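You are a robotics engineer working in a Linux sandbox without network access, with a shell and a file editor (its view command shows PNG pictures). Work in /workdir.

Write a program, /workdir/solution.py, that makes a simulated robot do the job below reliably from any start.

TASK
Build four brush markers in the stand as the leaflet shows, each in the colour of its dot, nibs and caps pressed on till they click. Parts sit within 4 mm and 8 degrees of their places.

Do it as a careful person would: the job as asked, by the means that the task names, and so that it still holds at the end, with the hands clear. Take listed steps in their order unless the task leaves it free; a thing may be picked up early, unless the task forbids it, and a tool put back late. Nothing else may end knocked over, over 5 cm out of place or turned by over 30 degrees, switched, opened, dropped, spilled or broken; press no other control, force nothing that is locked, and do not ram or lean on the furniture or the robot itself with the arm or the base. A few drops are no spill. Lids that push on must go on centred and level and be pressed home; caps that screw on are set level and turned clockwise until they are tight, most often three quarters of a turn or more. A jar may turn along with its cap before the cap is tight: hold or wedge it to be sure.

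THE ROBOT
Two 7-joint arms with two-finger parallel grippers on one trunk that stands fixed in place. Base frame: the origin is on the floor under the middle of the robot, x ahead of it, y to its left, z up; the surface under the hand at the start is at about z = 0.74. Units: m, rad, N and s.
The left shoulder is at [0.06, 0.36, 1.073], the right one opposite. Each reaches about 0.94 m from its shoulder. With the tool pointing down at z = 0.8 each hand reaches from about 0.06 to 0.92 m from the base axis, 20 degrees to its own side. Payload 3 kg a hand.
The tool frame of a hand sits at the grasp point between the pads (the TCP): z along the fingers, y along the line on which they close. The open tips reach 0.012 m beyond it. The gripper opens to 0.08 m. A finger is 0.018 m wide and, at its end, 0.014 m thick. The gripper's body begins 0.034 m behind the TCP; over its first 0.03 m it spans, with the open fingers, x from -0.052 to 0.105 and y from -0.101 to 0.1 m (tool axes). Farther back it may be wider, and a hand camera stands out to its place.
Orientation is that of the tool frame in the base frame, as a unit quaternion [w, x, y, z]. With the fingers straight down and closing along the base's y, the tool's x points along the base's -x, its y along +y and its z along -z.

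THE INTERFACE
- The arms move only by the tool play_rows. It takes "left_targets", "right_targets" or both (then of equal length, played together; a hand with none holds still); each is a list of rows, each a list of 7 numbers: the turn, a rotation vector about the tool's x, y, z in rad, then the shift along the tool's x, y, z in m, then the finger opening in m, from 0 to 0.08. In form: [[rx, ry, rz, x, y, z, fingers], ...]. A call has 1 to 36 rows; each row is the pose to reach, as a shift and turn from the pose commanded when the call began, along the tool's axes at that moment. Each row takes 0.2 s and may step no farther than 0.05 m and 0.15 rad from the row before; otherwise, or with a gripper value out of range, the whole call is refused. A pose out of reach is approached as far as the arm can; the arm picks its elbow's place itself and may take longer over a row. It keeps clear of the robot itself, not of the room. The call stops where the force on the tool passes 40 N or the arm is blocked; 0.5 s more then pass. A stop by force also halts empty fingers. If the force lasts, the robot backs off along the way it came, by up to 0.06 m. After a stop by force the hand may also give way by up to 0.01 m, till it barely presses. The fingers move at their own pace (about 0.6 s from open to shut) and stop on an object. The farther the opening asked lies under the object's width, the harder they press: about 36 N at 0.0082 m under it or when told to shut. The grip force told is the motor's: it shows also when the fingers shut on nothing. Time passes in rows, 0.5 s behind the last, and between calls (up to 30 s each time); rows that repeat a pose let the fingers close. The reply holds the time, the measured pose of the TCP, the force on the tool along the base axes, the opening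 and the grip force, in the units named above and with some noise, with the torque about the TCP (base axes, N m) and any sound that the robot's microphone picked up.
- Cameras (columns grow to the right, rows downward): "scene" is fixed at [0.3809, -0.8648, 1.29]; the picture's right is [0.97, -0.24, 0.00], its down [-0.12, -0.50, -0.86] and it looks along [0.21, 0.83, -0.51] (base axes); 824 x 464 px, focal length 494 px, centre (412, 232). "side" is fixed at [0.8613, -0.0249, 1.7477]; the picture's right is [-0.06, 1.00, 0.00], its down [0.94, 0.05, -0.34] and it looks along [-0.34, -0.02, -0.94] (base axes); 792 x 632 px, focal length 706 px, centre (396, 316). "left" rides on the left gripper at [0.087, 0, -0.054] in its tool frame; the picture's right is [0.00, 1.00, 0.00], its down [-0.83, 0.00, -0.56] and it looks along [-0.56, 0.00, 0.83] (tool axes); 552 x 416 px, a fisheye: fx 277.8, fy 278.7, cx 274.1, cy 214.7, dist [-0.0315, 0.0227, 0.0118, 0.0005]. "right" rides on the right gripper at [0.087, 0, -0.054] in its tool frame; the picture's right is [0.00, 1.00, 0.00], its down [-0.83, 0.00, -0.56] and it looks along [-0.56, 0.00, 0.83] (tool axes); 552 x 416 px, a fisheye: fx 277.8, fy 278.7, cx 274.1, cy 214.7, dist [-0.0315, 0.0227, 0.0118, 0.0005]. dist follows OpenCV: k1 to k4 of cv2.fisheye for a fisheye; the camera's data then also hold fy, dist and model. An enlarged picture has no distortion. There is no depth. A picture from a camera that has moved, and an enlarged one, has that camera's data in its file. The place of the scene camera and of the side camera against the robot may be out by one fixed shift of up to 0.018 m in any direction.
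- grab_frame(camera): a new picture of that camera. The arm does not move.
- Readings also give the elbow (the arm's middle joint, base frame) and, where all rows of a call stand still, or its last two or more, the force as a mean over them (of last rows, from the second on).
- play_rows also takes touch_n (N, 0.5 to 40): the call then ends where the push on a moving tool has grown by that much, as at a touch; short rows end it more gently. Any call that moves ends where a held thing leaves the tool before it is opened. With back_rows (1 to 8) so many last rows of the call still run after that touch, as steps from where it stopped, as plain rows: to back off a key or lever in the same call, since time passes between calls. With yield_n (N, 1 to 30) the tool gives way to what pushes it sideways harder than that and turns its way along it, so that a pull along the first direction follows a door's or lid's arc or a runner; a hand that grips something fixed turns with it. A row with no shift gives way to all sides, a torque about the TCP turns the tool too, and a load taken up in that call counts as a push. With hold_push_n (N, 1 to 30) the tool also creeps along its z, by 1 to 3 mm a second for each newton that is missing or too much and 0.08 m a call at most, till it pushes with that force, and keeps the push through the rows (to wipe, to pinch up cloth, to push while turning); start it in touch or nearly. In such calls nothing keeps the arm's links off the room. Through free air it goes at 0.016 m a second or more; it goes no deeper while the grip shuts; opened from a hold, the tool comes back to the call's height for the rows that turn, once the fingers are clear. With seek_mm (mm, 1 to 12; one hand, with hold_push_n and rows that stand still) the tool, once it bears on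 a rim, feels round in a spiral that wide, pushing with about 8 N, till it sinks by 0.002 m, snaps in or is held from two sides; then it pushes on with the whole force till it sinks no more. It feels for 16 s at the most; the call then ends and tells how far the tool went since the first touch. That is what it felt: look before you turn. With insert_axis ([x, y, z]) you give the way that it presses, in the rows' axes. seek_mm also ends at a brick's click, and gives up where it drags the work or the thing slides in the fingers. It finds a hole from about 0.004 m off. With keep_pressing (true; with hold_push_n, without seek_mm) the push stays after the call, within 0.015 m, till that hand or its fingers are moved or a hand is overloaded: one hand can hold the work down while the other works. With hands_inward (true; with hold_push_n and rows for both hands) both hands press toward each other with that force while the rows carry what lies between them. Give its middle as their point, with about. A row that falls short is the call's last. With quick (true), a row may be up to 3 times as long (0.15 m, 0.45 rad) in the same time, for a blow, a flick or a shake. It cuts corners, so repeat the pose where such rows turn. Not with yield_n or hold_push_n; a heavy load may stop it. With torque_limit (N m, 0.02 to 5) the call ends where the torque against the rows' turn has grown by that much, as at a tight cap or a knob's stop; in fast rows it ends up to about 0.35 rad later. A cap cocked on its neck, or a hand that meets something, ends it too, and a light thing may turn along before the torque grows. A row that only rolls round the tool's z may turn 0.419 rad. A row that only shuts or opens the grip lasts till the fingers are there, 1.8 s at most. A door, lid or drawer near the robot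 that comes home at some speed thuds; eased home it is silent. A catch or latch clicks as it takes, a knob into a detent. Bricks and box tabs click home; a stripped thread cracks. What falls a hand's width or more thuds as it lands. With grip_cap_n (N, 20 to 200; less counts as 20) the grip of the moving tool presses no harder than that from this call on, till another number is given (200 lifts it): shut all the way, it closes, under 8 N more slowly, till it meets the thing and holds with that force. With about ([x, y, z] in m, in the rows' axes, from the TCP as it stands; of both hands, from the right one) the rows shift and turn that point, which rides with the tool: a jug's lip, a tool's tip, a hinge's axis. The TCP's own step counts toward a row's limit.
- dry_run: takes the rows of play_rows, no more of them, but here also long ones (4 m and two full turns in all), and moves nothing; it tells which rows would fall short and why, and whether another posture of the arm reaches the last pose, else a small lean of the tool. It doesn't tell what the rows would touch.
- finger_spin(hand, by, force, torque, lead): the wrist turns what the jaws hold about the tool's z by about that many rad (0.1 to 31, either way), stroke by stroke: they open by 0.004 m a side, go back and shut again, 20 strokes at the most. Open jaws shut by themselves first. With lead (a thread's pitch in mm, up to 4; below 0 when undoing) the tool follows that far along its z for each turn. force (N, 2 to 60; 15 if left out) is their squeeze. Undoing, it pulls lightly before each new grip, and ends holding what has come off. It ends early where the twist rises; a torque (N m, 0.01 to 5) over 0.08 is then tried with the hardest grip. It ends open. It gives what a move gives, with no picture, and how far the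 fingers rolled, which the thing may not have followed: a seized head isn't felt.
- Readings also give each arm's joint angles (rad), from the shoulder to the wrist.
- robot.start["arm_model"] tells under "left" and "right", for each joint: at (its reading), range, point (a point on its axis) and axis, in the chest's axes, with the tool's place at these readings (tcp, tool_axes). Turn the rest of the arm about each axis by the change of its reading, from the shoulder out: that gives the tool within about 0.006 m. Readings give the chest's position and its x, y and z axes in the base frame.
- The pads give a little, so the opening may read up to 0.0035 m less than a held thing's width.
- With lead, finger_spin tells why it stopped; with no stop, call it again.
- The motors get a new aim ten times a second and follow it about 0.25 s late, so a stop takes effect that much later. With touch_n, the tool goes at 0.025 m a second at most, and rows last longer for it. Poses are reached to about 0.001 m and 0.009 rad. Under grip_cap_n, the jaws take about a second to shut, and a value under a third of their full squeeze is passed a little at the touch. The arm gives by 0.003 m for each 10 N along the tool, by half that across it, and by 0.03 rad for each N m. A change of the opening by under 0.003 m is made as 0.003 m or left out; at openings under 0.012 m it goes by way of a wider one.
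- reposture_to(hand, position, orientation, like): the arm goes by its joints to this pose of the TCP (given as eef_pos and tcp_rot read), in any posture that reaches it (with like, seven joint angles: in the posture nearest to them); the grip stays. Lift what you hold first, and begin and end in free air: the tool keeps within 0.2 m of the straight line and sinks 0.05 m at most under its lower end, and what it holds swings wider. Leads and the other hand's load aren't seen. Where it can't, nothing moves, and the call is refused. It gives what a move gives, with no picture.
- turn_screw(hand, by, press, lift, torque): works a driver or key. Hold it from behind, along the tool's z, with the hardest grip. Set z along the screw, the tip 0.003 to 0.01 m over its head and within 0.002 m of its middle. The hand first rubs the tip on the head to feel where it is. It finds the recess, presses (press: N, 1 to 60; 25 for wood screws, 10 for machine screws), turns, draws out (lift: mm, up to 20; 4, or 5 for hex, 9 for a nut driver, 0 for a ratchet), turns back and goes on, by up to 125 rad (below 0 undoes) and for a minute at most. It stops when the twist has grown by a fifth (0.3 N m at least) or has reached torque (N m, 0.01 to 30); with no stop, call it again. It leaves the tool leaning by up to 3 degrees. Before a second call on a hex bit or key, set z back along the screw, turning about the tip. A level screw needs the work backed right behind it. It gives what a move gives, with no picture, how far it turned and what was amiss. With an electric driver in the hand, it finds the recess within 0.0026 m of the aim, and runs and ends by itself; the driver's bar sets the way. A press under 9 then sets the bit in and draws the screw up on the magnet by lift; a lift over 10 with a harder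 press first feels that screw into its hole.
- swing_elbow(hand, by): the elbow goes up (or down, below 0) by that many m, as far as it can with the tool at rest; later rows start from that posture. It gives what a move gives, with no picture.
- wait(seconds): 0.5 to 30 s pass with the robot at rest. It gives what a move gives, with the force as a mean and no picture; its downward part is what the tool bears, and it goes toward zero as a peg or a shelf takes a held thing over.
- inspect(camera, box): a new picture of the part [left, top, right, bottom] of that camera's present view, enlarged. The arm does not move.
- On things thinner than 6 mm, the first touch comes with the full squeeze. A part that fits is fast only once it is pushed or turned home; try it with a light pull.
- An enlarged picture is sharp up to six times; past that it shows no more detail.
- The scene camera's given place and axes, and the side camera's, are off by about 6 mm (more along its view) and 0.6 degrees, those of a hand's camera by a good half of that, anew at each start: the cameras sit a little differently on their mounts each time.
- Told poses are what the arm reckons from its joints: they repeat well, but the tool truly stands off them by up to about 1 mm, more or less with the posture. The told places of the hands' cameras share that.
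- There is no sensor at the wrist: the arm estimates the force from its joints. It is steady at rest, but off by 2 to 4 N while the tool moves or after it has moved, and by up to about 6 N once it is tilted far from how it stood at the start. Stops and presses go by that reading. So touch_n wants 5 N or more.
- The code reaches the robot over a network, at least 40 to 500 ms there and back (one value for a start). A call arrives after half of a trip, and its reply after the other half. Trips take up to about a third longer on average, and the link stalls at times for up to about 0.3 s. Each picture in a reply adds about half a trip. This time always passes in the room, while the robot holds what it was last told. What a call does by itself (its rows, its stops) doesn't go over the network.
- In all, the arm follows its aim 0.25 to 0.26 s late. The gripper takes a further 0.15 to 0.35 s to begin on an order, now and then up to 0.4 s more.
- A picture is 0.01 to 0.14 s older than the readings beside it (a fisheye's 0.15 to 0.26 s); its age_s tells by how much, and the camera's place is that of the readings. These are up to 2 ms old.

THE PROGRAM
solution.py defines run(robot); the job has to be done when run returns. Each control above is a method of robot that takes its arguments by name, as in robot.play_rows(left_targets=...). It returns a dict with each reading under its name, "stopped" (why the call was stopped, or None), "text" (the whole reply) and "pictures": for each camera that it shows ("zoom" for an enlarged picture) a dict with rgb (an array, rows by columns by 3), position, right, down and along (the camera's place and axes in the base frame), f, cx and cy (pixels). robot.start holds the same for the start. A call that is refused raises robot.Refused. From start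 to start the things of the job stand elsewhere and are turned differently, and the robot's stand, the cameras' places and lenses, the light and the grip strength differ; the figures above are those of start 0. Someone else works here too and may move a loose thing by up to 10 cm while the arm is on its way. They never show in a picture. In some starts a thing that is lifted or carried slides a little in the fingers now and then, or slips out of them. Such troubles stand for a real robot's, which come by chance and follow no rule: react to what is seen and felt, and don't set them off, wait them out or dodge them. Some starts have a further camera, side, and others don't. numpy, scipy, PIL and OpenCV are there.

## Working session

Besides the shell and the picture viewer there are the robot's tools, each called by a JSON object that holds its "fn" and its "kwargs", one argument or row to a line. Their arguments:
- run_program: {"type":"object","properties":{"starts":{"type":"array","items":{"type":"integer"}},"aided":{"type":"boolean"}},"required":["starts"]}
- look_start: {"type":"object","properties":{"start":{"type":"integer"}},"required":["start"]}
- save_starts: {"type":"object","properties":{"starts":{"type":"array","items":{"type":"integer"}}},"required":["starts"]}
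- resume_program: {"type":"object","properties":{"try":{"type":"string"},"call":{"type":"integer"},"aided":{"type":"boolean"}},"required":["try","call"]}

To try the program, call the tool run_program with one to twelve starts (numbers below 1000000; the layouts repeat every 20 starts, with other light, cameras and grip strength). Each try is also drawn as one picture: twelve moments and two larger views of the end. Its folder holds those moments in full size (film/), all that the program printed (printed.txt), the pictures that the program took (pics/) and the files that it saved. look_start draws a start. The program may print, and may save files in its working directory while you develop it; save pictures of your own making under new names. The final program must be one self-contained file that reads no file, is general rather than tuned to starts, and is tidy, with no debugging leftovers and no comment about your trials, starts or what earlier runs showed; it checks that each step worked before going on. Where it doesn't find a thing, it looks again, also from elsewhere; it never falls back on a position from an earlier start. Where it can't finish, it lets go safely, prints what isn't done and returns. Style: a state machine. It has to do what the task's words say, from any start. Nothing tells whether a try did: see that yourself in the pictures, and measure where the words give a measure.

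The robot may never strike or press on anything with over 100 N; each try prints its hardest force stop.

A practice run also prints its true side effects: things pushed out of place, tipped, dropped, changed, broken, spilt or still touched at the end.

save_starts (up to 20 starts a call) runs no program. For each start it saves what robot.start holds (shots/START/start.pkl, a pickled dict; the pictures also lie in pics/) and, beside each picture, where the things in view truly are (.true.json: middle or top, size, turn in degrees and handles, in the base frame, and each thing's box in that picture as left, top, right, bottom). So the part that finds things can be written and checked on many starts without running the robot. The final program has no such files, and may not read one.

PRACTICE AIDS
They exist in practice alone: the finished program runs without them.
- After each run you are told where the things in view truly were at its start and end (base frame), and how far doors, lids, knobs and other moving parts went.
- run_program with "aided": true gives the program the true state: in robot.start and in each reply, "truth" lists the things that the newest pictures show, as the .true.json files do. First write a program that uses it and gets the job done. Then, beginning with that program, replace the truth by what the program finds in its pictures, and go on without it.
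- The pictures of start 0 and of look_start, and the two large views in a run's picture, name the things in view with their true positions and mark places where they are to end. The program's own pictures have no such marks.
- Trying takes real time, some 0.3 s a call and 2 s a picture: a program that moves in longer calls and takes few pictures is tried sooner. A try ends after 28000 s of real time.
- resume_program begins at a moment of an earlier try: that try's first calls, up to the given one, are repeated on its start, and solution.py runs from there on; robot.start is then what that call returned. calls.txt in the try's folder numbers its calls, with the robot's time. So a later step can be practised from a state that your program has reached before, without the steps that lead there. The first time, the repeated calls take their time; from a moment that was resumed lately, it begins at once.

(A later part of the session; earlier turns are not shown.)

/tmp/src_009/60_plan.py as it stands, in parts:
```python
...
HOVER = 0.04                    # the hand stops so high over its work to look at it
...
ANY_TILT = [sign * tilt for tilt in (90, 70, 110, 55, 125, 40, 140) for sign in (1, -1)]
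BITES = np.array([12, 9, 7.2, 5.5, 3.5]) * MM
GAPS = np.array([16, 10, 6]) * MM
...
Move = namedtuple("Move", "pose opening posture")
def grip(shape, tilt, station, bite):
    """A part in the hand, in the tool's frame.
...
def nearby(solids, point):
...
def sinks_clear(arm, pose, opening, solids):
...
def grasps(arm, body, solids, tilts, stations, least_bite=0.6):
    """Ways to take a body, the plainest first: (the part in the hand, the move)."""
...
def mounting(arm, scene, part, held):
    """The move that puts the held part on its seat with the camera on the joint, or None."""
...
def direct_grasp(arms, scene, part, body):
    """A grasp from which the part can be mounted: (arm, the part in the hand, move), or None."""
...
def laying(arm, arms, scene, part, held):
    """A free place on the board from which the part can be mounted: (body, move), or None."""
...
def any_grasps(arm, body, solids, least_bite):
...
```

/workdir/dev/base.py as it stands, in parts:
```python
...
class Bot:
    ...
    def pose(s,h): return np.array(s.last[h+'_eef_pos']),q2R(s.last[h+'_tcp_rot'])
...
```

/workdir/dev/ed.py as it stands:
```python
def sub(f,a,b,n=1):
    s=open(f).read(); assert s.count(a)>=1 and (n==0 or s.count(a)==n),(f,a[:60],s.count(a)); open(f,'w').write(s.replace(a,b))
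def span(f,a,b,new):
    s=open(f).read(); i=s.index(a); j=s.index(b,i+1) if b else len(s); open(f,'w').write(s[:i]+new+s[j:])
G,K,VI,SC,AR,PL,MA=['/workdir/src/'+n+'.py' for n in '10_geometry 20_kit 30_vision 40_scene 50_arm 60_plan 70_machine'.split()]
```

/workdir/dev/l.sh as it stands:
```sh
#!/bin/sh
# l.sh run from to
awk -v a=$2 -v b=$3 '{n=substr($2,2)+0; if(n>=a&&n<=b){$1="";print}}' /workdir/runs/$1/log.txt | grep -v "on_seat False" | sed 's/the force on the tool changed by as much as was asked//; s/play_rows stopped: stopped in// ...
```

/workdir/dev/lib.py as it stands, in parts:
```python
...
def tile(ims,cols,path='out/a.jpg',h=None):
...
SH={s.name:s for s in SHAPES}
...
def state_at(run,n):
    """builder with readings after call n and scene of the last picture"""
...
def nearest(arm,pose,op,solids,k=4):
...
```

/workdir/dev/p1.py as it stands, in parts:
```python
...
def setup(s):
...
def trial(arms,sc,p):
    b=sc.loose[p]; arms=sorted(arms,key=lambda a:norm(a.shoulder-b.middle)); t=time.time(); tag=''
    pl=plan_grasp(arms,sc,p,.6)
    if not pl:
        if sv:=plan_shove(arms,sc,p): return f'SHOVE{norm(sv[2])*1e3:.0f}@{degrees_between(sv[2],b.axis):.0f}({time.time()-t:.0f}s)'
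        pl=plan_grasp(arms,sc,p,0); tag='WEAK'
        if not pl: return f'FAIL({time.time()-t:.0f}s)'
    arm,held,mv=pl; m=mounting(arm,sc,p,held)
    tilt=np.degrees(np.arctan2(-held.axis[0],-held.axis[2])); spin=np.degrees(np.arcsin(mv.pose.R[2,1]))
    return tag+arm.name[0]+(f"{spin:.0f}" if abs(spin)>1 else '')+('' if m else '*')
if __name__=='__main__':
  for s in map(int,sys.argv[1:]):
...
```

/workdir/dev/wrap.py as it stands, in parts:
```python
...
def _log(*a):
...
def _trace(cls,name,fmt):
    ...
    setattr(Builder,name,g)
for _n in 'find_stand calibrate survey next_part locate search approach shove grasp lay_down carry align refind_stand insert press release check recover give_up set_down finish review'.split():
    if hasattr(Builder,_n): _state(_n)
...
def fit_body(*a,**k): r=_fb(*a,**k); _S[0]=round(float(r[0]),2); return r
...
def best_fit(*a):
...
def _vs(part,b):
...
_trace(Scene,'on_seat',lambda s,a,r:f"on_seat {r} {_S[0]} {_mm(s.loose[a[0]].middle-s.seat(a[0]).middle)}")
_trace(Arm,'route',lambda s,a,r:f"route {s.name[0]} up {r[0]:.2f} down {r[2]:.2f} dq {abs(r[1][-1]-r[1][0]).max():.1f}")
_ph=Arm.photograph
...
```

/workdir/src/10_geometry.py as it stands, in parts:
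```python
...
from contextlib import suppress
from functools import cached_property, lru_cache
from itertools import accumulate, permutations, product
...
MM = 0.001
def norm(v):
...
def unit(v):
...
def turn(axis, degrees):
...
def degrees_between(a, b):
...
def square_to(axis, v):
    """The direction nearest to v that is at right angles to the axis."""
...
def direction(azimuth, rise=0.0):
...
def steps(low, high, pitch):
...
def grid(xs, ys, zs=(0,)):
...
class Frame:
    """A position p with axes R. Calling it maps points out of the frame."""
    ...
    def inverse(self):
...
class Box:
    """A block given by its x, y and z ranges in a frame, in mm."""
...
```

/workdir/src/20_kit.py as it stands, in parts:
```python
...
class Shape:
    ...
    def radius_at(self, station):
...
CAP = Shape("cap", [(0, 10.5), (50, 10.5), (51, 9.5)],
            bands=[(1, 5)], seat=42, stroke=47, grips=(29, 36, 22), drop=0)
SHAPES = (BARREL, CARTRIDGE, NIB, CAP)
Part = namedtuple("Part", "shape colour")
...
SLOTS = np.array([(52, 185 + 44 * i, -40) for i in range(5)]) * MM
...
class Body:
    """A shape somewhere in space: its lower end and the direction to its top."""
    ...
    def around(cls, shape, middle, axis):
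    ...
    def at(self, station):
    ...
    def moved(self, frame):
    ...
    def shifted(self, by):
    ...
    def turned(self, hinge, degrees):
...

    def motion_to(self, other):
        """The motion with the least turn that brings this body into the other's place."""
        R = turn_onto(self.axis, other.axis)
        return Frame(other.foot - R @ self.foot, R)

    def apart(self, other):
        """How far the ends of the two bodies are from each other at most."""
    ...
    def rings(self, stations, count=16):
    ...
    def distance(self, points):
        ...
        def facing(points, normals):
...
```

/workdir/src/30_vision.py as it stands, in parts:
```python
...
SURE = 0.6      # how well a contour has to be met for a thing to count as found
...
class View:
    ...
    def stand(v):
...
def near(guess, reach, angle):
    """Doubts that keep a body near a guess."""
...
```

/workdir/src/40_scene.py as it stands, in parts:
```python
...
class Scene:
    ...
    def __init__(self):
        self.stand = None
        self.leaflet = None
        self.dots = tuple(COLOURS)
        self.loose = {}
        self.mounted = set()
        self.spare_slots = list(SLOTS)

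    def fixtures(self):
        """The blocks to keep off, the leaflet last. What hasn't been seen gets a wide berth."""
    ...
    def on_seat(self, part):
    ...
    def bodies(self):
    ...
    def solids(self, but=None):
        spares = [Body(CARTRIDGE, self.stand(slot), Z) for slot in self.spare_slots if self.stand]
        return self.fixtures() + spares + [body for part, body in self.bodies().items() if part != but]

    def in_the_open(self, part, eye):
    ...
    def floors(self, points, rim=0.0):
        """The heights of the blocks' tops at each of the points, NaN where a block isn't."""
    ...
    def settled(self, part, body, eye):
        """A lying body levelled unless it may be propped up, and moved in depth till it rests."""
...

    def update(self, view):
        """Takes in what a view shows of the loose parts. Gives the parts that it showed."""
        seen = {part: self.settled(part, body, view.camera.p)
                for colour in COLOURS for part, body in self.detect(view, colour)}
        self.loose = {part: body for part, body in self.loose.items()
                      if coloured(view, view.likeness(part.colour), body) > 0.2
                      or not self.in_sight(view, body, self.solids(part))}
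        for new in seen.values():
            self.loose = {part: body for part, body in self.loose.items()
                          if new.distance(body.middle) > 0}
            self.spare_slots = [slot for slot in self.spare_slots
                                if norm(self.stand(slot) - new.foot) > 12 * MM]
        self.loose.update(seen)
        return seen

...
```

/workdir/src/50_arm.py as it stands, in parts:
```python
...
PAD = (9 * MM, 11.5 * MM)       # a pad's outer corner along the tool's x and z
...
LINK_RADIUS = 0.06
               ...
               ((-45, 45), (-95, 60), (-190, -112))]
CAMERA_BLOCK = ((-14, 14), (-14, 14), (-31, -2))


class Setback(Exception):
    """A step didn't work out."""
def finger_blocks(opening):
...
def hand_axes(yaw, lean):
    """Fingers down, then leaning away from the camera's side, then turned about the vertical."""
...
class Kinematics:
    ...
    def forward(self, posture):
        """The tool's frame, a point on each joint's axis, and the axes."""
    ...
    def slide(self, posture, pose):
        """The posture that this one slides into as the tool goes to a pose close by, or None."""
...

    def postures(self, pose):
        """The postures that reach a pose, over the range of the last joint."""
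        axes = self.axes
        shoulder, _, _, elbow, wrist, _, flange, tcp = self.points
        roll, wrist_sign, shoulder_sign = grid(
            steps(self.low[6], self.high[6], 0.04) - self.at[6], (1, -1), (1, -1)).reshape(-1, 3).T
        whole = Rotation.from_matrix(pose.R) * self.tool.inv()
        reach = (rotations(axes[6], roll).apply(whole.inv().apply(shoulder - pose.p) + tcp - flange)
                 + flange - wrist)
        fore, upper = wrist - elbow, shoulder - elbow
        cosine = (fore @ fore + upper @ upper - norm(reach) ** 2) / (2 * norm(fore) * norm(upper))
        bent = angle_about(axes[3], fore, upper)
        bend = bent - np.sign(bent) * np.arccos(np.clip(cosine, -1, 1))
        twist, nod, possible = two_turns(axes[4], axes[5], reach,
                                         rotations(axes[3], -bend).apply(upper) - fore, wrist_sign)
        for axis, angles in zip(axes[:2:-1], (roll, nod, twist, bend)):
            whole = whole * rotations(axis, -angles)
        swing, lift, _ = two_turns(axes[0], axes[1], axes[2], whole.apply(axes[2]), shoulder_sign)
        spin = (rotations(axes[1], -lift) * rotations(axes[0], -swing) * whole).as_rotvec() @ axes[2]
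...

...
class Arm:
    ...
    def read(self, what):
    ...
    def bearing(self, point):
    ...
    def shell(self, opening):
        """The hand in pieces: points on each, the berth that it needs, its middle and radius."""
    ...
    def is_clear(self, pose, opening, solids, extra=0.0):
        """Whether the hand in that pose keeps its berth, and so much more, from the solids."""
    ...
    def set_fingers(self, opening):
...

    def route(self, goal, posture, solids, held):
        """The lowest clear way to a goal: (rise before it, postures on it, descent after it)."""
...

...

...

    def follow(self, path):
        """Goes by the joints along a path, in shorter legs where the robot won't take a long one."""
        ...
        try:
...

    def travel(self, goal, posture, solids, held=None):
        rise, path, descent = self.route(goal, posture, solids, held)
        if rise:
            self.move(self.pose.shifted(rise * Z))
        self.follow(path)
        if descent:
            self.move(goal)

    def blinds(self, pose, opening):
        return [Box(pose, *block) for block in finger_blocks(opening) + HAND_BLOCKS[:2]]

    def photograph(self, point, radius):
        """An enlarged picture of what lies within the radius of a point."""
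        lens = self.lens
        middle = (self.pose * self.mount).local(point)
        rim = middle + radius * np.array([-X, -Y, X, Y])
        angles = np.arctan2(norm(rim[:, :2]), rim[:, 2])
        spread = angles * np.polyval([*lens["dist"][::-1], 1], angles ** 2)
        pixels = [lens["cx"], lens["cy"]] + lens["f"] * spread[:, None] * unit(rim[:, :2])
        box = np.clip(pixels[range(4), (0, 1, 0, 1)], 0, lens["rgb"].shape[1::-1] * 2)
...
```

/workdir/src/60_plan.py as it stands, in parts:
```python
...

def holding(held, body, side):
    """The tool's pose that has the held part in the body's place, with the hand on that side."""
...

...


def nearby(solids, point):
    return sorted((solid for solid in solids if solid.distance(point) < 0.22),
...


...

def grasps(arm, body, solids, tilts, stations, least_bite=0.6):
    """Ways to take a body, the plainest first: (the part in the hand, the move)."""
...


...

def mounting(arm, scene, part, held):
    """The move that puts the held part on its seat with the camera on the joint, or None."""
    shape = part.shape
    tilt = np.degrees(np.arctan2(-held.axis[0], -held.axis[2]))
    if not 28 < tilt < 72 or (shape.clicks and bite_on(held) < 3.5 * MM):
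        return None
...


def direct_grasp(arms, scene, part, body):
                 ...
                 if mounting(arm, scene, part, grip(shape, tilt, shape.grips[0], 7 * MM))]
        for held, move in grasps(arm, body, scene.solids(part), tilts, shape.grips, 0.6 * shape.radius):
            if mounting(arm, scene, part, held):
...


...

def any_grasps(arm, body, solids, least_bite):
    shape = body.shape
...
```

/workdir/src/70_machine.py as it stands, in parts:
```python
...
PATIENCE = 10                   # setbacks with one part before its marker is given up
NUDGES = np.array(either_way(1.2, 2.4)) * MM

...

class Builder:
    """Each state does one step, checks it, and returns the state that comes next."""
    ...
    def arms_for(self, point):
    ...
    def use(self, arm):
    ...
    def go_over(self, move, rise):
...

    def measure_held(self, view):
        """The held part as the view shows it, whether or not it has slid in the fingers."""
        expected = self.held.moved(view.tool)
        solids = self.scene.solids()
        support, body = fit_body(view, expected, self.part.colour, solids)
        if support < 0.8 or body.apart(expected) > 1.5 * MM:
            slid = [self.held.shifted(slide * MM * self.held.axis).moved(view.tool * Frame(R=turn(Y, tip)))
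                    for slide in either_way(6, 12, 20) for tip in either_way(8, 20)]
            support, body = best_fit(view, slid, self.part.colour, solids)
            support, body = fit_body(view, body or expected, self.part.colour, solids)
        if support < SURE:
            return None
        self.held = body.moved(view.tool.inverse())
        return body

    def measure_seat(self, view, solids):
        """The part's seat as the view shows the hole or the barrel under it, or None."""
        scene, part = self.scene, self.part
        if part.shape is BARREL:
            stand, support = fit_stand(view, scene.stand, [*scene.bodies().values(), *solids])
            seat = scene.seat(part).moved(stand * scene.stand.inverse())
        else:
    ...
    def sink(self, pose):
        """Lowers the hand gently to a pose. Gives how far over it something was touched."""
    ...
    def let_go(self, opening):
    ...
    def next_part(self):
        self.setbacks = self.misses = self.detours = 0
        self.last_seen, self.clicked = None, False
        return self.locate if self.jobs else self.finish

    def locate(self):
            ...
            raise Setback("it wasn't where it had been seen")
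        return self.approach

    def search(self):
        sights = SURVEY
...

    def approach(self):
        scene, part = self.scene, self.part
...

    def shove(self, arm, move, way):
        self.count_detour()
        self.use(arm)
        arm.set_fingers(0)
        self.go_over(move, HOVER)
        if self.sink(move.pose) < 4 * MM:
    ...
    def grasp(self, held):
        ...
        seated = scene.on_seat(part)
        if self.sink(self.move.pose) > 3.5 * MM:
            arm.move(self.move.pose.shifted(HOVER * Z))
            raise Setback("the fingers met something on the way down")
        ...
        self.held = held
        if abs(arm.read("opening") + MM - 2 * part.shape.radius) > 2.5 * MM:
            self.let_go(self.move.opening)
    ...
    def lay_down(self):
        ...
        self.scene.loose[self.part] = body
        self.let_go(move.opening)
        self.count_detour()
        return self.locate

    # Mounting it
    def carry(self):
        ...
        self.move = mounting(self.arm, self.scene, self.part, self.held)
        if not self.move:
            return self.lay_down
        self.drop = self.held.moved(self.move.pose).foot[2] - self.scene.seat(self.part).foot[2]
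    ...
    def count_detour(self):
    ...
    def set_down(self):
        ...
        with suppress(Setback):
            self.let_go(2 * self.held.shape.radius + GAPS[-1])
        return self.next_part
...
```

```bash
cd /workdir; sh dev/l.sh 014_start2 312 315; sh dev/l.sh 014_start2 350 353 | cut -c1-600; sh dev/l.sh 014_start1 466 467 | cut -c1-600; cat > dev/r1.py <<'E'
exec(open('dev/lib.py').read())
for R,n in (('014_start2',353),('014_start1',467)):
    b=state_at(R,n); a=b.arm; p=b.part; body=b.scene.loose.pop(p); q=a.read('joint angles'); print(R,a.pose.p,a.pose.R[:,2],q,a.kinematics.low,a.kinematics.high)
    for r in (0,.03,.06,.09):
        q=a.kinematics.slide(q,a.pose.shifted(r*Z)); print(r,q,nearest(a,a.pose.shifted(r*Z),a.opening,b.scene.solids()))
        if q is None: break
        j=a.kinematics.forward(q)[1]; print('   link',min(s.distance(np.vstack([np.linspace(j[3],j[4],6),j[6]])).min() for s in b.scene.solids()))
E
python3 dev/r1.py
```

```text
 #312 r saw pi.nib88 pu.cap80 vs truth [-0.3, 0.1, 0.4] 0deg| #312 APPROACH| #313 RECOVER pink nib the right arm has no clear way| #313 LOCATE| #313 route r up 0.00 down 0.00 dq 0.5| #315 r saw pi.nib94 ye.cap95 pu.cap94 vs truth [-0.2, 0.3, 0.4] 0deg| #315 APPROACH| #315 RECOVER pink nib the right arm has no clear way| #315 LOCATE| #315 route r up 0.00 down 0.00 dq 1.1|
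 #350 sink short 0.0 F [0.0, 0.7, 0.8]| #352 right got tilt 50.0 st 29.0 bite 9.0 y 0.0 open 0.0198 q [-1.2, 0.7, 0.6, 2.6, -2.4, -0.3, -2.7]| #352 CARRY| #352 RECOVER purple cap the right arm has no clear way| #352 CARRY| #352 RECOVER purple cap the right arm has no clear way| #352 CARRY| #352 RECOVER purple cap the right arm has no clear way| #352 CARRY| #352 RECOVER purple cap the right arm has no clear way| #352 CARRY| #352 RECOVER purple cap the right arm has no clear way| #352 CARRY| #352 RECOVER purple cap the right arm has no clear way| #352 CARRY| #352 RECOVER purple cap the right arm
 #466 right got tilt 90.0 st 25.0 bite 9.0 y 0.0 open 0.0198 q [0.1, 0.6, 0.1, 2.1, -0.1, 0.5, -1.3]| #466 CARRY| #466 LAY_DOWN| #466 RECOVER teal cap the right arm has no clear way| #466 LAY_DOWN| #466 RECOVER teal cap the right arm has no clear way| #466 LAY_DOWN| #466 RECOVER teal cap the right arm has no clear way| #466 LAY_DOWN| #466 RECOVER teal cap the right arm has no clear way| #466 GIVE_UP the right arm has no clear way| #466 SET_DOWN| #467  row 3 (right hand): ; the heard: None F [0.0, 1.2, 2.0]|
014_start2 [ 0.3363 -0.31    0.8374] [ 0.1271  0.631  -0.7653] [-1.257  0.583  0.696  2.646 -2.409 -0.421 -2.693] [-2.7923 -1.6579 -2.7923  0.6    -2.7923 -0.506  -3.5777] [2.7923 1.6579 2.7923 2.9669 2.7923 3.0541 2.0069]
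0 [-1.2579  0.5824  0.6968  2.6482 -2.4091 -0.4196 -2.6937] [(70.6, 0, '1'), (70.6, 1, '1'), (82.6, 0, '0'), (82.6, 1, '0')]
   link 0.16214633113064833
0.03 None [(100.6, 0, '1'), (100.6, 1, '1'), (109.8, 1, '24'), (111.4, 1, '22')]
014_start1 [ 0.6348 -0.236   0.7644] [-0.0028 -0.0001 -1.    ] [ 0.075  0.644  0.127  2.037 -0.168  0.473 -1.312] [-2.7923 -1.6579 -2.7923  0.6    -2.7923 -0.506  -3.5777] [2.7923 1.6579 2.7923 2.9669 2.7923 3.0541 2.0069]
0 [ 0.0737  0.6436  0.1279  2.036  -0.1675  0.4745 -1.314 ] [(0.7, 0, '1'), (0.8, 1, '1'), (4.1, 9, 'cap'), (4.8, 9, 'barrel')]
   link 0.060317982211212186
0.03 [ 0.0621  0.5738  0.1429  2.0567 -0.1544  0.5237 -1.3233] [(4.1, 9, 'cap'), (6.0, 9, 'nib'), (7.7, 9, 'barrel'), (9.7, 9, 'cartridge')]
   link 0.06159555520653981
0.06 [ 0.0511  0.5071  0.1573  2.0703 -0.1393  0.5768 -1.3338] [(4.1, 9, 'cap'), (10.5, 9, 'nib'), (16.6, 9, 'cartridge'), (26.9, 0, '2')]
   link 0.07099194639767911
0.09 [ 0.0411  0.4436  0.1706  2.0769 -0.1227  0.6331 -1.345 ] [(14.6, 9, 'cap'), (22.8, 9, 'nib'), (34.9, 8, 'cap'), (36.9, 7, 'cap')]
   link 0.0899206999592318
```

```bash
cd /workdir; python3 - <<'E'
exec(open('dev/ed.py').read())
# ---- arm
sub(AR,'''    def postures(self, pose):
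''','''    def lifted(self, posture, rise):
        """A posture near this one that has the tool higher up, however it is turned."""
        for _ in range(round(rise / 0.01)):
            tool, points, axes = self.forward(posture)
            upward = Z @ np.linalg.pinv(np.cross(axes, tool.p - points))
            posture = np.clip(posture + 0.01 * upward, self.low, self.high)
        return posture

    def postures(self, pose):
''')
span(AR,'    def route(','    def follow(','''    def route(self, start, end, solids, held):
        """The lowest clear way between two stops: (rise, postures on the way, descent), or None."""
        def climbs(pose, posture):
            yield 0, posture
            for rise in np.arange(0.03, 0.28, 0.03):
                raised = pose.shifted(rise * Z)
                posture = self.kinematics.slide(posture, raised)
                if posture is None or not self.is_clear(raised, opening, solids, -2.5 * MM):
                    return
                yield rise, posture

        def free(posture, margin):
            pose, joints, _ = self.kinematics.forward(posture)
            forearm = np.vstack([np.linspace(joints[3], joints[4], 6), joints[6]])
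            return self.is_clear(pose, opening, solids, margin) and all(
                solid.distance(forearm).min() > LINK_RADIUS + margin
                and (not held or solid.distance(pose(load)).min() > 2 * margin) for solid in solids)

        opening, load = float(self.read("opening")), held and held.surface()
        ways = sorted(product(climbs(*start), climbs(*end)), key=lambda way: way[0][0] + way[1][0])
        for widest, ((rise, first), (descent, last)) in product((18 * MM, 6 * MM), ways):
            path = np.linspace(first, last, 2 + int(norm(last - first) / 0.05))
            margins = np.minimum(0.03 * np.minimum(norm(path - first), norm(path - last)), widest)
            if all(map(free, path[1:-1], margins[1:-1])):
                return rise, path, descent
        return None

''')
span(AR,'    def travel(','    def blinds(','''    def travel(self, goal, posture, solids, held=None):
        """Goes to a goal. Where the hand can't climb straight up, the whole arm is lifted."""
        ends = [Stop(self.pose, self.read("joint angles")), Stop(goal, posture)]
        for lift in (0, 0.1, 0.2, 0.3):
            lifted = [self.kinematics.lifted(end.posture, lift) for end in ends if lift]
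            stops = [ends[0], *(Stop(self.kinematics.forward(q)[0], q) for q in lifted), ends[1]]
            routes = [self.route(*leg, solids, held) for leg in zip(stops, stops[1:])]
            if all(routes):
                break
        else:
            raise Setback(f"the {self.name} arm has no clear way")
        for (rise, path, descent), stop in zip(routes, stops[1:]):
            if rise:
                self.move(self.pose.shifted(rise * Z))
            self.follow(path)
            if descent:
                self.move(stop.pose)

''')
sub(AR,'''CAMERA_BLOCK = ((-14, 14), (-14, 14), (-31, -2))
''','''CAMERA_BLOCK = ((-14, 14), (-14, 14), (-31, -2))

Stop = namedtuple("Stop", "pose posture")
''')
# ---- kit
sub(K,'''    def motion_to(self, other):''','''    def flipped(self):
        return Body.around(self.shape, self.middle, -self.axis)

    def motion_to(self, other):''')
# ---- scene
sub(SC,'''        self.spare_slots = list(SLOTS)
''','''        self.spare_slots = list(SLOTS)
        self.bumps = []             # where fingers have met something unseen
''')
sub(SC,'''        return self.fixtures() + spares + [body for part, body in self.bodies().items() if part != but]
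''','''        others = [body for part, body in self.bodies().items() if part != but]
        return self.fixtures() + spares + others
''')
sub(SC,'''    def update(self, view):''','''    def confirm(self, view, part):
        """Whether the view shows the part about where it is thought to be, then measured anew."""
        body = self.loose[part]
        support, body = best_fit(view, [body, body.flipped()], part.colour, self.solids(part))
        if support > SURE:
            self.loose[part] = self.settled(part, body, view.camera.p)
        return support > SURE

    def update(self, view):''')
# ---- plan
span(PL,'def holding(','def nearby(','''def skew_of(held):
    """The angle between the part and the pads: 90 degrees where they take it by its ends."""
    return abs(90 - degrees_between(held.axis, Y))


def width_of(held):
    """The opening at which the fingers touch the part."""
    points = held.rings(steps(0, held.shape.length, MM), 4).reshape(-1, 3)
    return 2 * abs(points[abs(points[:, 0]) < PAD[0] + MM, 1]).max(initial=held.shape.radius)


def holding(held, body, side):
    """The tool's pose that has the held part in the body's place, with the hand on that side."""
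    def axes(axis, side):
        side = square_to(axis, side)
        return np.stack([axis, side, np.cross(axis, side)], 1)

    R = axes(body.axis, side) @ axes(held.axis, -Z).T
    return Frame(body.foot - R @ held.foot, R)


''')
span(PL,'def grasps(','def mounting(','''def grasps(arm, body, solids, tilts, stations, least_bite=0.6, skew=0):
    """Ways to take a body, the plainest first: (the part in the hand, the move)."""
    def taking(tilt, spin, station, bite):
        side = turn(body.axis, spin) @ (-X if body.upright else Z)
        pivot = Frame(body.at(station))
        return (pivot * Frame(R=turn(Z, skew)) * pivot.inverse()
                * holding(grip(body.shape, tilt, station, bite), body, side))

    solids = [*nearby(solids, body.middle), body]
    spins = range(15, 180, 15) if body.upright else () if skew else (6, 12, 20, 32)
    bites = BITES[BITES >= least_bite * body.shape.radius]
    for (_, tilt), spin in sorted(product(enumerate(tilts), either_way(*spins)),
                                  key=lambda way: 3 * way[0][0] + abs(way[1])):
        if arm.posture(taking(tilt, spin, stations[0], 7 * MM)) is None:
            continue
        for station in stations:
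            poses = [taking(tilt, spin, station, bite) for bite in bites]
            for opening in width_of(body.moved(poses[0].inverse())) + GAPS:
                pose = next((pose for pose in poses if sinks_clear(arm, pose, opening, solids)), None)
                if pose and (posture := arm.posture(pose, HOVER)) is not None:
                    yield body.moved(pose.inverse()), Move(pose, opening, posture)


def placing(arm, held, place, sides, drops, rise, solids):
    """The move that lets the held part go as close over a place as there is room for, or None."""
    solids, width = nearby(solids, place.middle), width_of(held)
    for side in sides:
        pose = holding(held, place, side)
        for drop, gap in product(drops, GAPS[1:]):
            move = Move(pose.shifted(drop * Z), width + gap, None)
            if all(arm.is_clear(move.pose, opening, solids) for opening in (move.opening, width)):
                if (posture := arm.posture(move.pose, rise - drop)) is not None:
                    return move._replace(posture=posture)
                break
    return None


''')
sub(PL,'''    if not 28 < tilt < 72 or (shape''','''    if skew_of(held) > 10 or not 28 < tilt < 72 or (shape''')
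sub(PL,'''    shape = part.shape
    for arm in arms:
        tilts''','''    shape, solids = part.shape, scene.solids(part) + scene.bumps
    for arm in arms:
        tilts''')
sub(PL,'''grasps(arm, body, scene.solids(part), tilts, shape.grips, 0.6 * shape.radius):''','''grasps(arm, body, solids, tilts, shape.grips):''')
span(PL,'def any_grasps(',None,'''def any_grasps(arm, body, solids, least_bite=0.6, skew=0):
    shape = body.shape
    middle = shape.stations[shape.radii == shape.radius].mean()
    shares = np.array([1] if skew else [1, 1.4, 0.6, 1.7, 0.3])
    return grasps(arm, body, solids, ANY_TILT, middle * shares, least_bite, skew)


def plan_grasp(arms, scene, part, least_bite=0.6):
    """A direct grasp, else one from which the part can be laid down better, else None."""
    body, solids = scene.loose[part], scene.solids(part) + scene.bumps
    ends = [body, body.flipped()][:1 + part.shape.reversible]
    for body in sorted(ends, key=lambda body: -body.axis[2]):
        if plan := direct_grasp(arms, scene, part, body):
            return plan
    by_its_ends = part.shape is CAP and abs(body.axis[2]) < 0.1
    for skew, arm in product((0, 90)[:1 + by_its_ends], arms):
        for held, move in any_grasps(arm, body, solids, least_bite, skew):
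            if laying(arm, arms, scene, part, held):
                return arm, held, move
    return None


def plan_squaring(arms, scene, part):
    """A grasp askew, which turns the part to where the hand has room for it, or None."""
    body, solids = scene.loose[part], scene.solids(part) + scene.bumps
    for skew, arm in product((25, -25, 40, -40, 55, -55), arms):
        for held, move in any_grasps(arm, body, solids, skew=skew):
            return arm, held, move
    return None


def has_room(arms, body, solids):
    return any(any(grasps(arm, body, solids, (90, -90, 55, -55, 125, -125), body.shape.grips[:1]))
               for arm in arms)


def hindrance(arms, scene, part, others):
    """One of the other parts that keeps the hand from this one and can be taken itself, or None."""
    body = scene.loose[part]
    for other in others:
        neighbour = scene.loose.get(other)
        if neighbour and neighbour.distance(body.surface()).min() < 0.03:
            solids = [solid for solid in scene.solids(part) if solid is not neighbour]
            if has_room(arms, body, solids) and plan_grasp(arms, scene, other):
                return other
    return None


def pushes(arm, body, way, solids):
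    """Moves that set the shut fingers down where they can push a body by that way."""
    heading = unit(way)
    azimuth = np.degrees(np.arctan2(way[1], way[0]))
    outward = direction(arm.bearing(body.middle) - 90)
    for lean, yaw, share in product((0, 25, 50), either_way(180, 90, 45, 135), (0.4, 0.15, 0.8)):
        R = turn(outward, lean) @ hand_axes(azimuth + yaw, 0)
        tips = np.vstack(arm.shell(0)[0][:2]) @ R.T
        station = share * body.shape.length
        over = Frame(body.at(station) - tips[tips[:, 2] < tips[:, 2].min() + MM].mean(0), R)
        back = ((over.p + tips) @ heading).max() - (body.surface() @ heading).min() + 3 * MM
        for height in steps(-3 * MM, 0.55 * body.shape.radius_at(station), 2 * MM):
            start = over.shifted(height * Z - back * heading)
            if sinks_clear(arm, start, 0, [*solids, body]) and all(
                    arm.is_clear(start.shifted(done * way), 0, solids) for done in steps(0, 1, 0.1)):
                if (posture := arm.posture(start, HOVER)) is not None:
                    yield Move(start, 0.0, posture)
                break


def plan_shove(arms, scene, part):
    """A push that leaves room to take a part that is hemmed in: (arm, move, way), or None."""
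    body = scene.loose[part]
    solids, surface = nearby(scene.solids(part), body.middle), body.surface()
    for angles, length in product(((0, 180, 90, 270), (30, 150, 210, 330, 60, 120, 240, 300)),
                                  (0.02, 0.035, 0.055, 0.09, 0.14)):
        for heading in (turn(Z, angle) @ square_to(Z, body.axis + MM * X) for angle in angles):
            way = length * heading
            swept = (surface + np.outer(steps(0, 1, 0.1), way)[:, None]).reshape(-1, 3)
            track = np.array([body.middle, body.middle + way + 0.015 * heading])
            falls = -np.diff(np.nanmax(scene.floors(track), 0))[0] > 6 * MM
            if falls or any(solid.distance(swept).min() < min(solid.distance(surface).min(), 0) - MM
                            for solid in solids):
                continue
            for arm in arms:
                move = next(pushes(arm, body, way, solids), None)
                if move and has_room([arm], body.shifted(way - 4 * MM * heading), solids):
                    return arm, move, way
    return None

''')
# ---- machine
span(MA,'    def measure_held(','    def measure_seat(','''    def measure_held(self, view):
        """The held part as the view shows it, whether or not it has slid in the fingers."""
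        def fit(guess, reach=7 * MM, angle=0.15):
            return fit_body(view, guess, self.part.colour, solids, PALLOR, near(guess, reach, angle))

        solids, expected = self.scene.solids(), self.held.moved(view.tool)
        support, body = fit(expected, 3 * MM, 0.03)
        if support < 0.78 or fit(expected)[1].apart(expected) > 2.5 * MM:
            slid = [self.held.shifted(slide * MM * self.held.axis).moved(Frame(R=turn(Y, tip)))
                    for slide in either_way(5, 10, 15, 20) for tip in either_way(7, 15, 28)]
            fits = [fit(guess.moved(view.tool)) for guess in [*slid, self.held.flipped()]]
            other = fit(max(fits, key=lambda fit: fit[0])[1])
            if other[0] > support + 0.04:
                support, body = other
        if support < SURE:
            return None
        body = body.facing(expected.axis)
        self.held = body.moved(view.tool.inverse())
        return body

''')
sub(K,'''    def motion_to(self, other):''','''    def facing(self, way):
        """The same body; where its ends are alike, with the one that points that way as its top."""
        return self.flipped() if self.shape.reversible and self.axis @ way < 0 else self

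    def motion_to(self, other):''')
sub(MA,'''NUDGES =''','''PALLOR = 0.4 * MM               # how much of a held part's flanks may mirror the fingers
NUDGES =''')
span(MA,'    def approach(','    def shove(','''    def choose(self):
        """Picks the plainest way to get at the part."""
        scene, part = self.scene, self.part
        if scene.on_seat(part) and (self.clicked or not part.shape.clicks):
            return self.tick_off
        arms = self.arms_for(scene.loose[part].middle)
        if plan := plan_grasp(arms, scene, part):
            return partial(self.approach, *plan)
        self.count_detour()
        if other := hindrance(arms, scene, part, self.jobs[1:]):
            self.jobs.sort(key=lambda job: job != other)
            return self.locate
        if plan := plan_squaring(arms, scene, part):
            return partial(self.approach, *plan)
        if plan := plan_shove(arms, scene, part):
            return partial(self.shove, *plan)
        scene.bumps = []
        if plan := plan_grasp(arms, scene, part, least_bite=0):
            return partial(self.approach, *plan)
        raise Setback("no hand can get at it")

    def approach(self, arm, held, move):
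        scene, part = self.scene, self.part
        planned = held.moved(move.pose)
        self.use(arm)
        arm.set_fingers(move.opening)
        self.go_over(move, HOVER)
        arm.move(arm.pose)
        view = arm.photograph(planned.middle, 0.06)
        if not scene.confirm(view, part) and part not in scene.update(view):
            raise Setback("it was gone when the hand got there")
        body = scene.loose[part].facing(planned.axis)
        self.move = move._replace(pose=planned.motion_to(body) * move.pose)
        if (body.apart(planned) > 6 * MM
                or not arm.is_clear(self.move.pose, move.opening, scene.solids(), -1.5 * MM)):
            self.count_detour()
            return self.choose
        return partial(self.reach_down, held)

    def reach_down(self, held):
        arm = self.arm
        if self.sink(self.move.pose) > 3.5 * MM:
            self.scene.bumps += [Box(arm.pose.shifted(-0.019 * Z), *block)
                                 for block in finger_blocks(arm.opening)[:2]]
            arm.move(self.move.pose.shifted(HOVER * Z))
            raise Setback("the fingers met something on the way down")
        return self.square if 10 < skew_of(held) < 80 else partial(self.grasp, held)

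    def square(self):
        """Turns the part on the spot, by closing the fingers loosely on it."""
        arm = self.arm
        for opening in steps(arm.opening, 2 * self.part.shape.radius + 2 * MM, 5 * MM):
            arm.set_fingers(opening)
            if arm.read("opening") > opening + 1.5 * MM:
                break
        arm.set_fingers(self.move.opening)
        arm.move(arm.pose.shifted(HOVER * Z), pace=0.012)
        return self.locate

''')
sub(MA,'''    def shove(self, arm, move, way):
        self.count_detour()
''','''    def shove(self, arm, move, way):
''')
sub(MA,'''        return self.approach

    def search''','''        return self.choose

    def search''')
span(MA,'        if self.sink(self.move.pose) > 3.5 * MM:\n            arm.move(self.move','        arm.set_fingers(0)\n        self.held','')
sub(MA,'+ MM - 2 * part.shape.radius) > 2.5','+ MM - width_of(held)) > 2.5')
sub(MA,'''        self.let_go(move.opening)
        self.count_detour()
''','''        self.let_go(move.opening)
        self.jobs.sort(key=stage)
        self.count_detour()
''')
sub(MA,'''        if not self.move:
            return self.lay_down''','''        if not self.move or stage(self.part) > min(map(stage, self.jobs)):
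            return self.lay_down''')
sub(MA,'''class Builder:''','''def stage(part):
    return SHAPES.index(part.shape)


class Builder:''')
sub(MA,'''        self.last_seen, self.clicked = None, False
''','''        self.last_seen, self.clicked, self.scene.bumps = None, False, []
''')
sub(MA,'self.let_go(2 * self.held.shape.radius + GAPS[-1])','self.let_go(width_of(self.held) + GAPS[-1])')
sub(G,'cached_property, lru_cache','cached_property, lru_cache, partial')
W='/workdir/dev/wrap.py'
sub(W,'search approach shove','search choose approach reach_down square shove')
sub(W,'''f"route {s.name[0]} up {r[0]:.2f} down {r[2]:.2f} dq {abs(r[1][-1]-r[1][0]).max():.1f}")''','''f"route {s.name[0]} up {r[0]:.2f} down {r[2]:.2f} dq {abs(r[1][-1]-r[1][0]).max():.1f}" if r else 'NOROUTE')
_trace(Scene,'confirm',lambda s,a,r:f"confirm {r} {_BF and _BF.pop()} {_vs(a[1],s.loose[a[1]])}")
_hi=hindrance
def hindrance(*a): r=_hi(*a); r and _log('HINDRANCE',r.colour,r.shape.name); return r''')
sub('dev/s.py',"'TAMP'","'SQUARE','HINDRANCE','NOROUTE'")
P1='/workdir/dev/p1.py'
span(P1,'    pl=plan_grasp(arms,sc,p,.6)','        if sv:=','''    pl=plan_grasp(arms,sc,p)
    if not pl:
        if o:=hindrance(arms,sc,p,[k for k in sc.loose if k!=p]): return f'HIND({time.time()-t:.0f}s)'
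        if o:=plan_squaring(arms,sc,p): return f'SQ{skew_of(o[1]):.0f}({time.time()-t:.0f}s)'
''')
sub(P1,"('' if m else '*')","('' if m else '*')+'E'*int(skew_of(held)>80)")
E
(python3 dev/p1.py 0 1 2 3 4 5 6 7 8 9 > out/p1a.txt 2>&1 &  python3 dev/p1.py 10 11 12 13 14 15 16 17 18 19 > out/p1b.txt 2>&1; wait); cat out/p1a.txt out/p1b.txt | sed 's/leaf.*//; s/| | //'
```

```text
0 r,r r*,HIND(2s) r*,SQ40(3s) r* | r,r r,r r*E,r*E r,r | 18s 
1 r,r r,r SHOVE20@90(5s),SHOVE20@90(5s) r*,r | r,r* r,r* r,r r*,r* | 15s 
2 r,SQ55(3s) r*,HIND(3s) r,r r,r | r,r r,r* r,r r*,r | 10s 
3 r*,SQ40(7s) r,r r,r r,r | r*E,r*E r*E,r*E r*E,r*E r,r | 25s 
4 r,r r*,SQ55(4s) r SQ25(3s),SQ25(3s) | r,r r,r* r,r r,r | 13s 
5 r,r r,r r,r r*,r* | r,r l*,l SQ25(3s),SQ25(3s) l*,l* | 10s 
6 r,r r* l,l SQ40(3s),SQ25(3s) | r,r* r,r SQ25(3s),SQ25(3s) r,r | 15s 
7 r,r l,l r,r r,r | r,r r,r* r*,r r,r | 3s 
8 r*,r r,r r,r SQ25(3s),SQ25(3s) | r,r r*,r r,r* r,r | 10s 
9 SQ40(3s),r l,l* r,r r,r | r*,r r* r*,r r*,r | 9s 
10 SQ55(4s),r* r,r r*,r l,l* | l,l* r,r r,r r,r* | 8s 
11 r,r r,r SQ25(2s),r r*,r | r,r r,r* r,r r,r | 5s 
12 r,r* r,r r,r SQ55(6s),r* | r*,r20 r,r r,r r,r* | 10s 
13 r,r l*,l r,r r*,r | l,l-6 r,r r,r r,r | 3s 
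14 r,r r,r* r,r r,r | r*,r l,l FAIL(32s),FAIL(30s) SQ25(2s),SQ25(2s) | 67s 
15 SHOVE20@90(5s),SHOVE20@90(5s) l,l* r12 l*,l | r,r r,r r,r r,r | 12s 
16 r*,r* SQ55(3s),FAIL(23s) r,r r*,r* | SQ40(2s),SQ40(2s) r,r r,r* r,r | 33s 
17 SQ25(3s),SQ25(3s) r SQ55(4s),r* SQ55(3s),SHOVE20@90(5s) | l*,l l*,l* r,r r,r | 22s 
18 r,r* r,HIND(3s) r,r* SHOVE55@150(16s),SHOVE35@60(19s) | r*,r r,r r,r r,r | 50s 
19 FAIL(24s),SQ55(4s) r,r HIND(4s),r* r,r | r*,r r,r r,r r,r | 35s 
```

```bash
cd /workdir; cat > dev/p2.py <<'E'
src=open('dev/p1.py').read().split("if __name__")[0]; exec(src)
RGB=dict(pink=(240,100,150),yellow=(230,200,30),teal=(20,160,130),purple=(130,60,190))
def sketch(sc,p,title,R=.11,N=300):
    b=sc.loose[p]; P=grid(np.linspace(R,-R,N),np.linspace(R,-R,N))[:,:,0].reshape(-1,3)+b.middle
    h=np.nanmax(sc.floors(P),0)-sc.stand.p[2]; im=np.repeat(np.interp(h,[-.056,-.044,-.04,-.03,0],[60,120,160,200,255])[:,None],3,1)
    im[sc.fixtures()[-1].distance(P)<0]=(200,200,255)
    for k,o in sc.bodies().items():
        Q=P.copy(); Q[:,2]=o.middle[2]+(0 if o.upright else ((P-o.middle)[:,:2]@o.axis[:2])/(o.axis[:2]@o.axis[:2])*o.axis[2]); im[o.distance(Q)<0]=RGB[k.colour]
    im=im.reshape(N,N,3).astype(np.uint8); cv2.putText(im,title,(3,15),0,.5,(255,80,80),1); cv2.putText(im,str(b.middle[:2].round(2)),(3,N-5),0,.5,(255,80,80),1); return im
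def case(s,c,sh,flip):
    arms,sc,q=setup(s); p=Part(SH[sh],c)
    for k in [Part(x,y) for x in SHAPES for y in sc.dots]:
        if k==p: break
        del sc.loose[k]; sc.mounted.add(k)
    if flip: sc.loose[p]=sc.loose[p].turned(Z,180)
    return sorted(arms,key=lambda a:norm(a.shoulder-sc.loose[p].middle)),sc,p
if __name__=='__main__':
    C=[(14,'yellow','cap',0),(16,'teal','nib',1),(19,'purple','nib',0),(1,'yellow','nib',0),(2,'purple','nib',1),(9,'purple','nib',0),(10,'purple','nib',0),(11,'yellow','nib',0),(18,'pink','nib',0),(17,'pink','nib',1),(3,'purple','nib',1),(0,'yellow','nib',1),(4,'pink','nib',0),(8,'pink','nib',0),(12,'pink','nib',0)]
    tile([sketch(*case(*c)[1:],str(c)) for c in C],5)
E
python3 dev/p2.py
```

```text
(no output)
```

View /workdir/out/a.jpg

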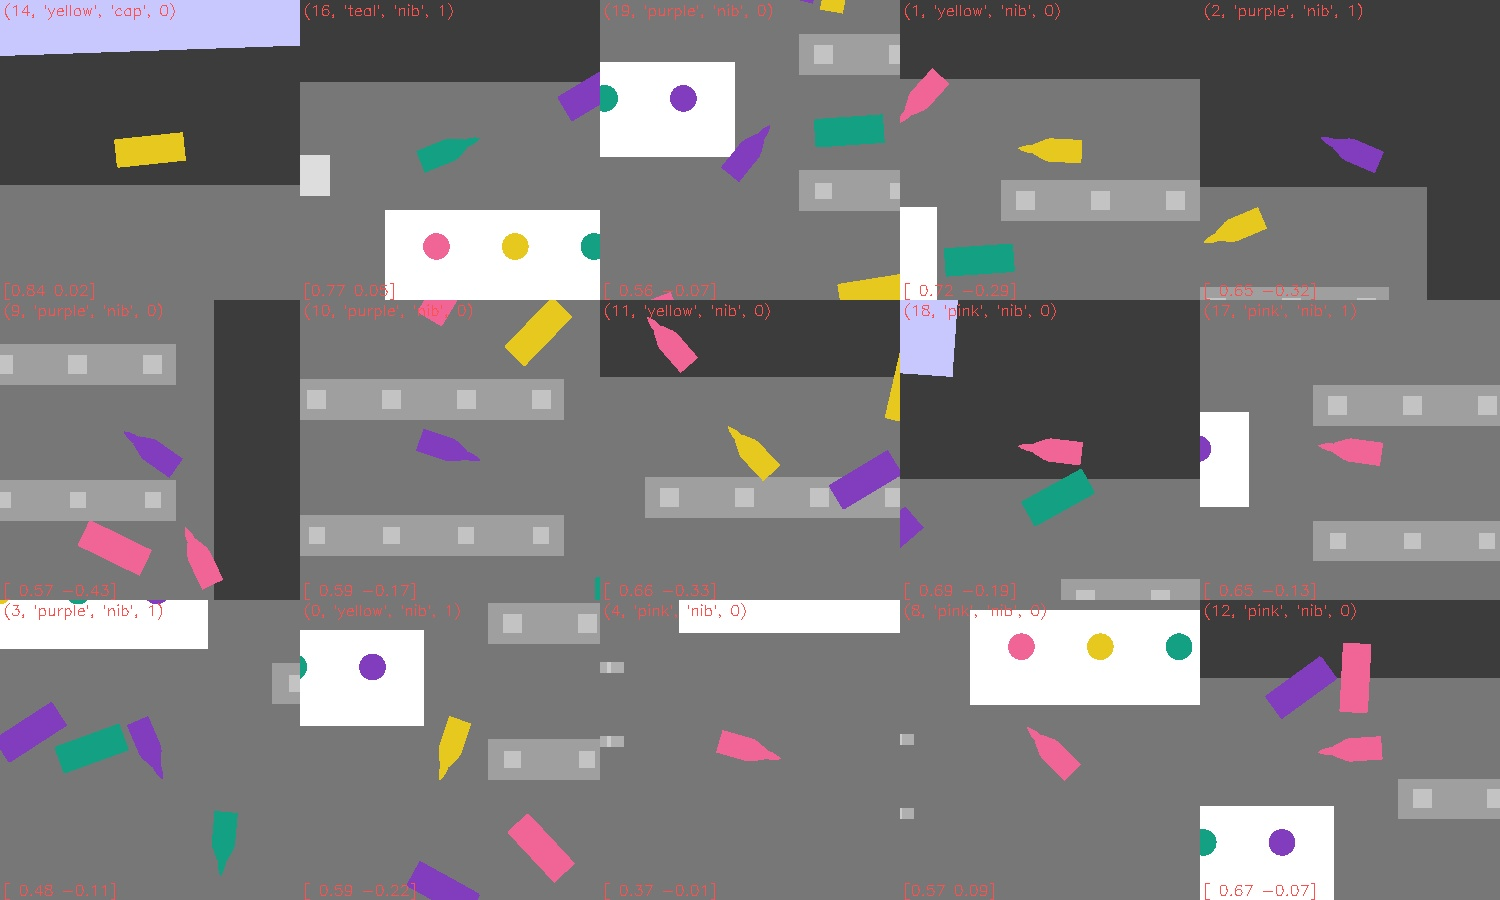

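```bash
cd /workdir; cat > dev/p3.py <<'E'
exec(open('dev/p2.py').read().split("if __name__==")[0])
arms,sc,p=case(14,'yellow','cap',0); body=sc.loose[p]; arm=arms[0]; print(arm.name,arm.shoulder,body.middle)
for tilt in (90,70,110,55,125,40,140,-70,-110,-55,-125):
    pivot=Frame(body.at(.025)); pose=pivot*Frame(R=turn(Z,90))*pivot.inverse()*holding(grip(CAP,tilt,.025,.0072),body,Z)
    w=width_of(body.moved(pose.inverse()))
    print(tilt,round(w,3),arm.posture(pose) is not None,arm.posture(pose,HOVER) is not None,nearest(arm,pose,w+.006,sc.solids(),2),nearest(arm,pose.shifted(HOVER*Z),w+.006,sc.solids(),1))
E
python3 dev/p3.py
```

```text
left [0.0601 0.36   1.0731] [0.845  0.025  0.7505]
90 0.052 False False [(0.0, 6, '33'), (2.8, 0, '0')] [(20.0, 6, '33')]
70 0.052 False False [(2.8, 0, '0'), (2.8, 1, '0')] [(22.5, 1, 'cap')]
110 0.052 False False [(-35.9, 6, '33'), (-7.9, 10, '33')] [(-15.9, 6, '33')]
55 0.052 True True [(-4.2, 11, 'cap'), (-1.3, 11, 'cap')] [(13.8, 11, 'cap')]
125 0.052 False False [(-45.7, 6, '33'), (-29.9, 10, '33')] [(-35.5, 6, '33')]
40 0.052 True True [(-5.5, 11, 'cap'), (-5.4, 11, 'barrel')] [(-5.9, 11, 'cap')]
140 0.052 False False [(-45.4, 10, '33'), (-43.8, 11, '33')] [(-43.3, 6, '33')]
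-70 0.052 False False [(-11.3, 6, '2'), (2.8, 0, '0')] [(11.0, 6, 'barrel')]
-110 0.052 False False [(2.8, 0, '0'), (2.8, 1, '0')] [(22.5, 0, 'cap')]
-55 0.052 True True [(-12.4, 6, '1'), (-11.1, 6, '2')] [(-8.1, 6, '2')]
-125 0.052 False False [(0.0, 11, '33'), (2.9, 0, '0')] [(20.0, 11, '33')]
```

```bash
cd /workdir; cat > dev/p3.py <<'E'
exec(open('dev/p2.py').read().split("if __name__==")[0])
arms,sc,p=case(14,'yellow','cap',0); body=sc.loose[p]
for arm in arms:
  for skew in (90,-90,70,110):
   for tilt in (70,65,60,55,50):
    pivot=Frame(body.at(.025)); pose=pivot*Frame(R=turn(Z,skew))*pivot.inverse()*holding(grip(CAP,tilt,.025,.0072),body,Z)
    w=width_of(body.moved(pose.inverse()))
    if arm.posture(pose) is not None: print(arm.name,skew,tilt,round(w,3),arm.posture(pose,HOVER) is not None,nearest(arm,pose,w+.006,sc.solids(),2))
k=arms[0].kinematics; print(k.low,k.high,k.points)
for b in (.3,.4,.467,.5,.6,.7):
    q=k.at.copy(); q[3]=b; print(b,norm(k.forward(q)[1][4]-k.points[0]))
E
python3 dev/p3.py
```

```text
left 90 65 0.052 True [(2.8, 0, '0'), (2.8, 1, '0')]
left 90 60 0.052 True [(2.9, 0, '0'), (2.9, 1, '0')]
left 90 55 0.052 True [(-4.2, 11, 'cap'), (-1.3, 11, 'cap')]
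left 90 50 0.052 True [(-5.9, 11, 'cap'), (-5.8, 11, 'cap')]
left 70 70 0.055 True [(2.8, 0, '0'), (2.8, 1, '0')]
left 70 65 0.055 True [(2.8, 0, '0'), (2.8, 0, 'cap')]
left 70 60 0.055 True [(2.9, 0, '0'), (2.9, 0, 'cap')]
left 70 55 0.054 True [(-3.9, 11, 'cap'), (2.4, 0, 'cap')]
left 70 50 0.054 True [(-7.7, 11, 'cap'), (-5.5, 11, 'nib')]
left 110 50 0.054 True [(-10.5, 11, 'cap'), (-6.8, 11, 'nib')]
right 90 55 0.052 True [(-4.2, 11, 'cap'), (-1.3, 11, 'cap')]
right 90 50 0.052 True [(-5.9, 11, 'cap'), (-5.8, 11, 'cap')]
right 110 60 0.055 True [(-6.1, 11, 'cap'), (0.3, 0, '1')]
right 110 55 0.054 True [(-6.6, 11, 'cap'), (-4.7, 11, 'nib')]
right 110 50 0.054 True [(-10.5, 11, 'cap'), (-6.8, 11, 'nib')]
[-2.7923 -1.6579 -2.7923  0.6    -2.7923 -0.506  -3.5777] [2.7923 1.6579 2.7923 2.9669 2.7923 3.0541 2.0069] [[ 0.0601  0.36    1.0731]
 [ 0.0601  0.36    1.0731]
 [-0.0001  0.3657  1.3833]
 [ 0.0799  0.3529  1.399 ]
 [ 0.4504  0.2959  1.2819]
 [ 0.4504  0.2959  1.2819]
 [ 0.5374  0.2828  1.1749]
 [ 0.5374  0.2828  1.0749]]
0.3 0.7168157275063466
0.4 0.7189009701694412
0.467 0.7193014857269634
0.5 0.7192045729643539
0.6 0.7177257577207907
0.7 0.7144683151283997
```

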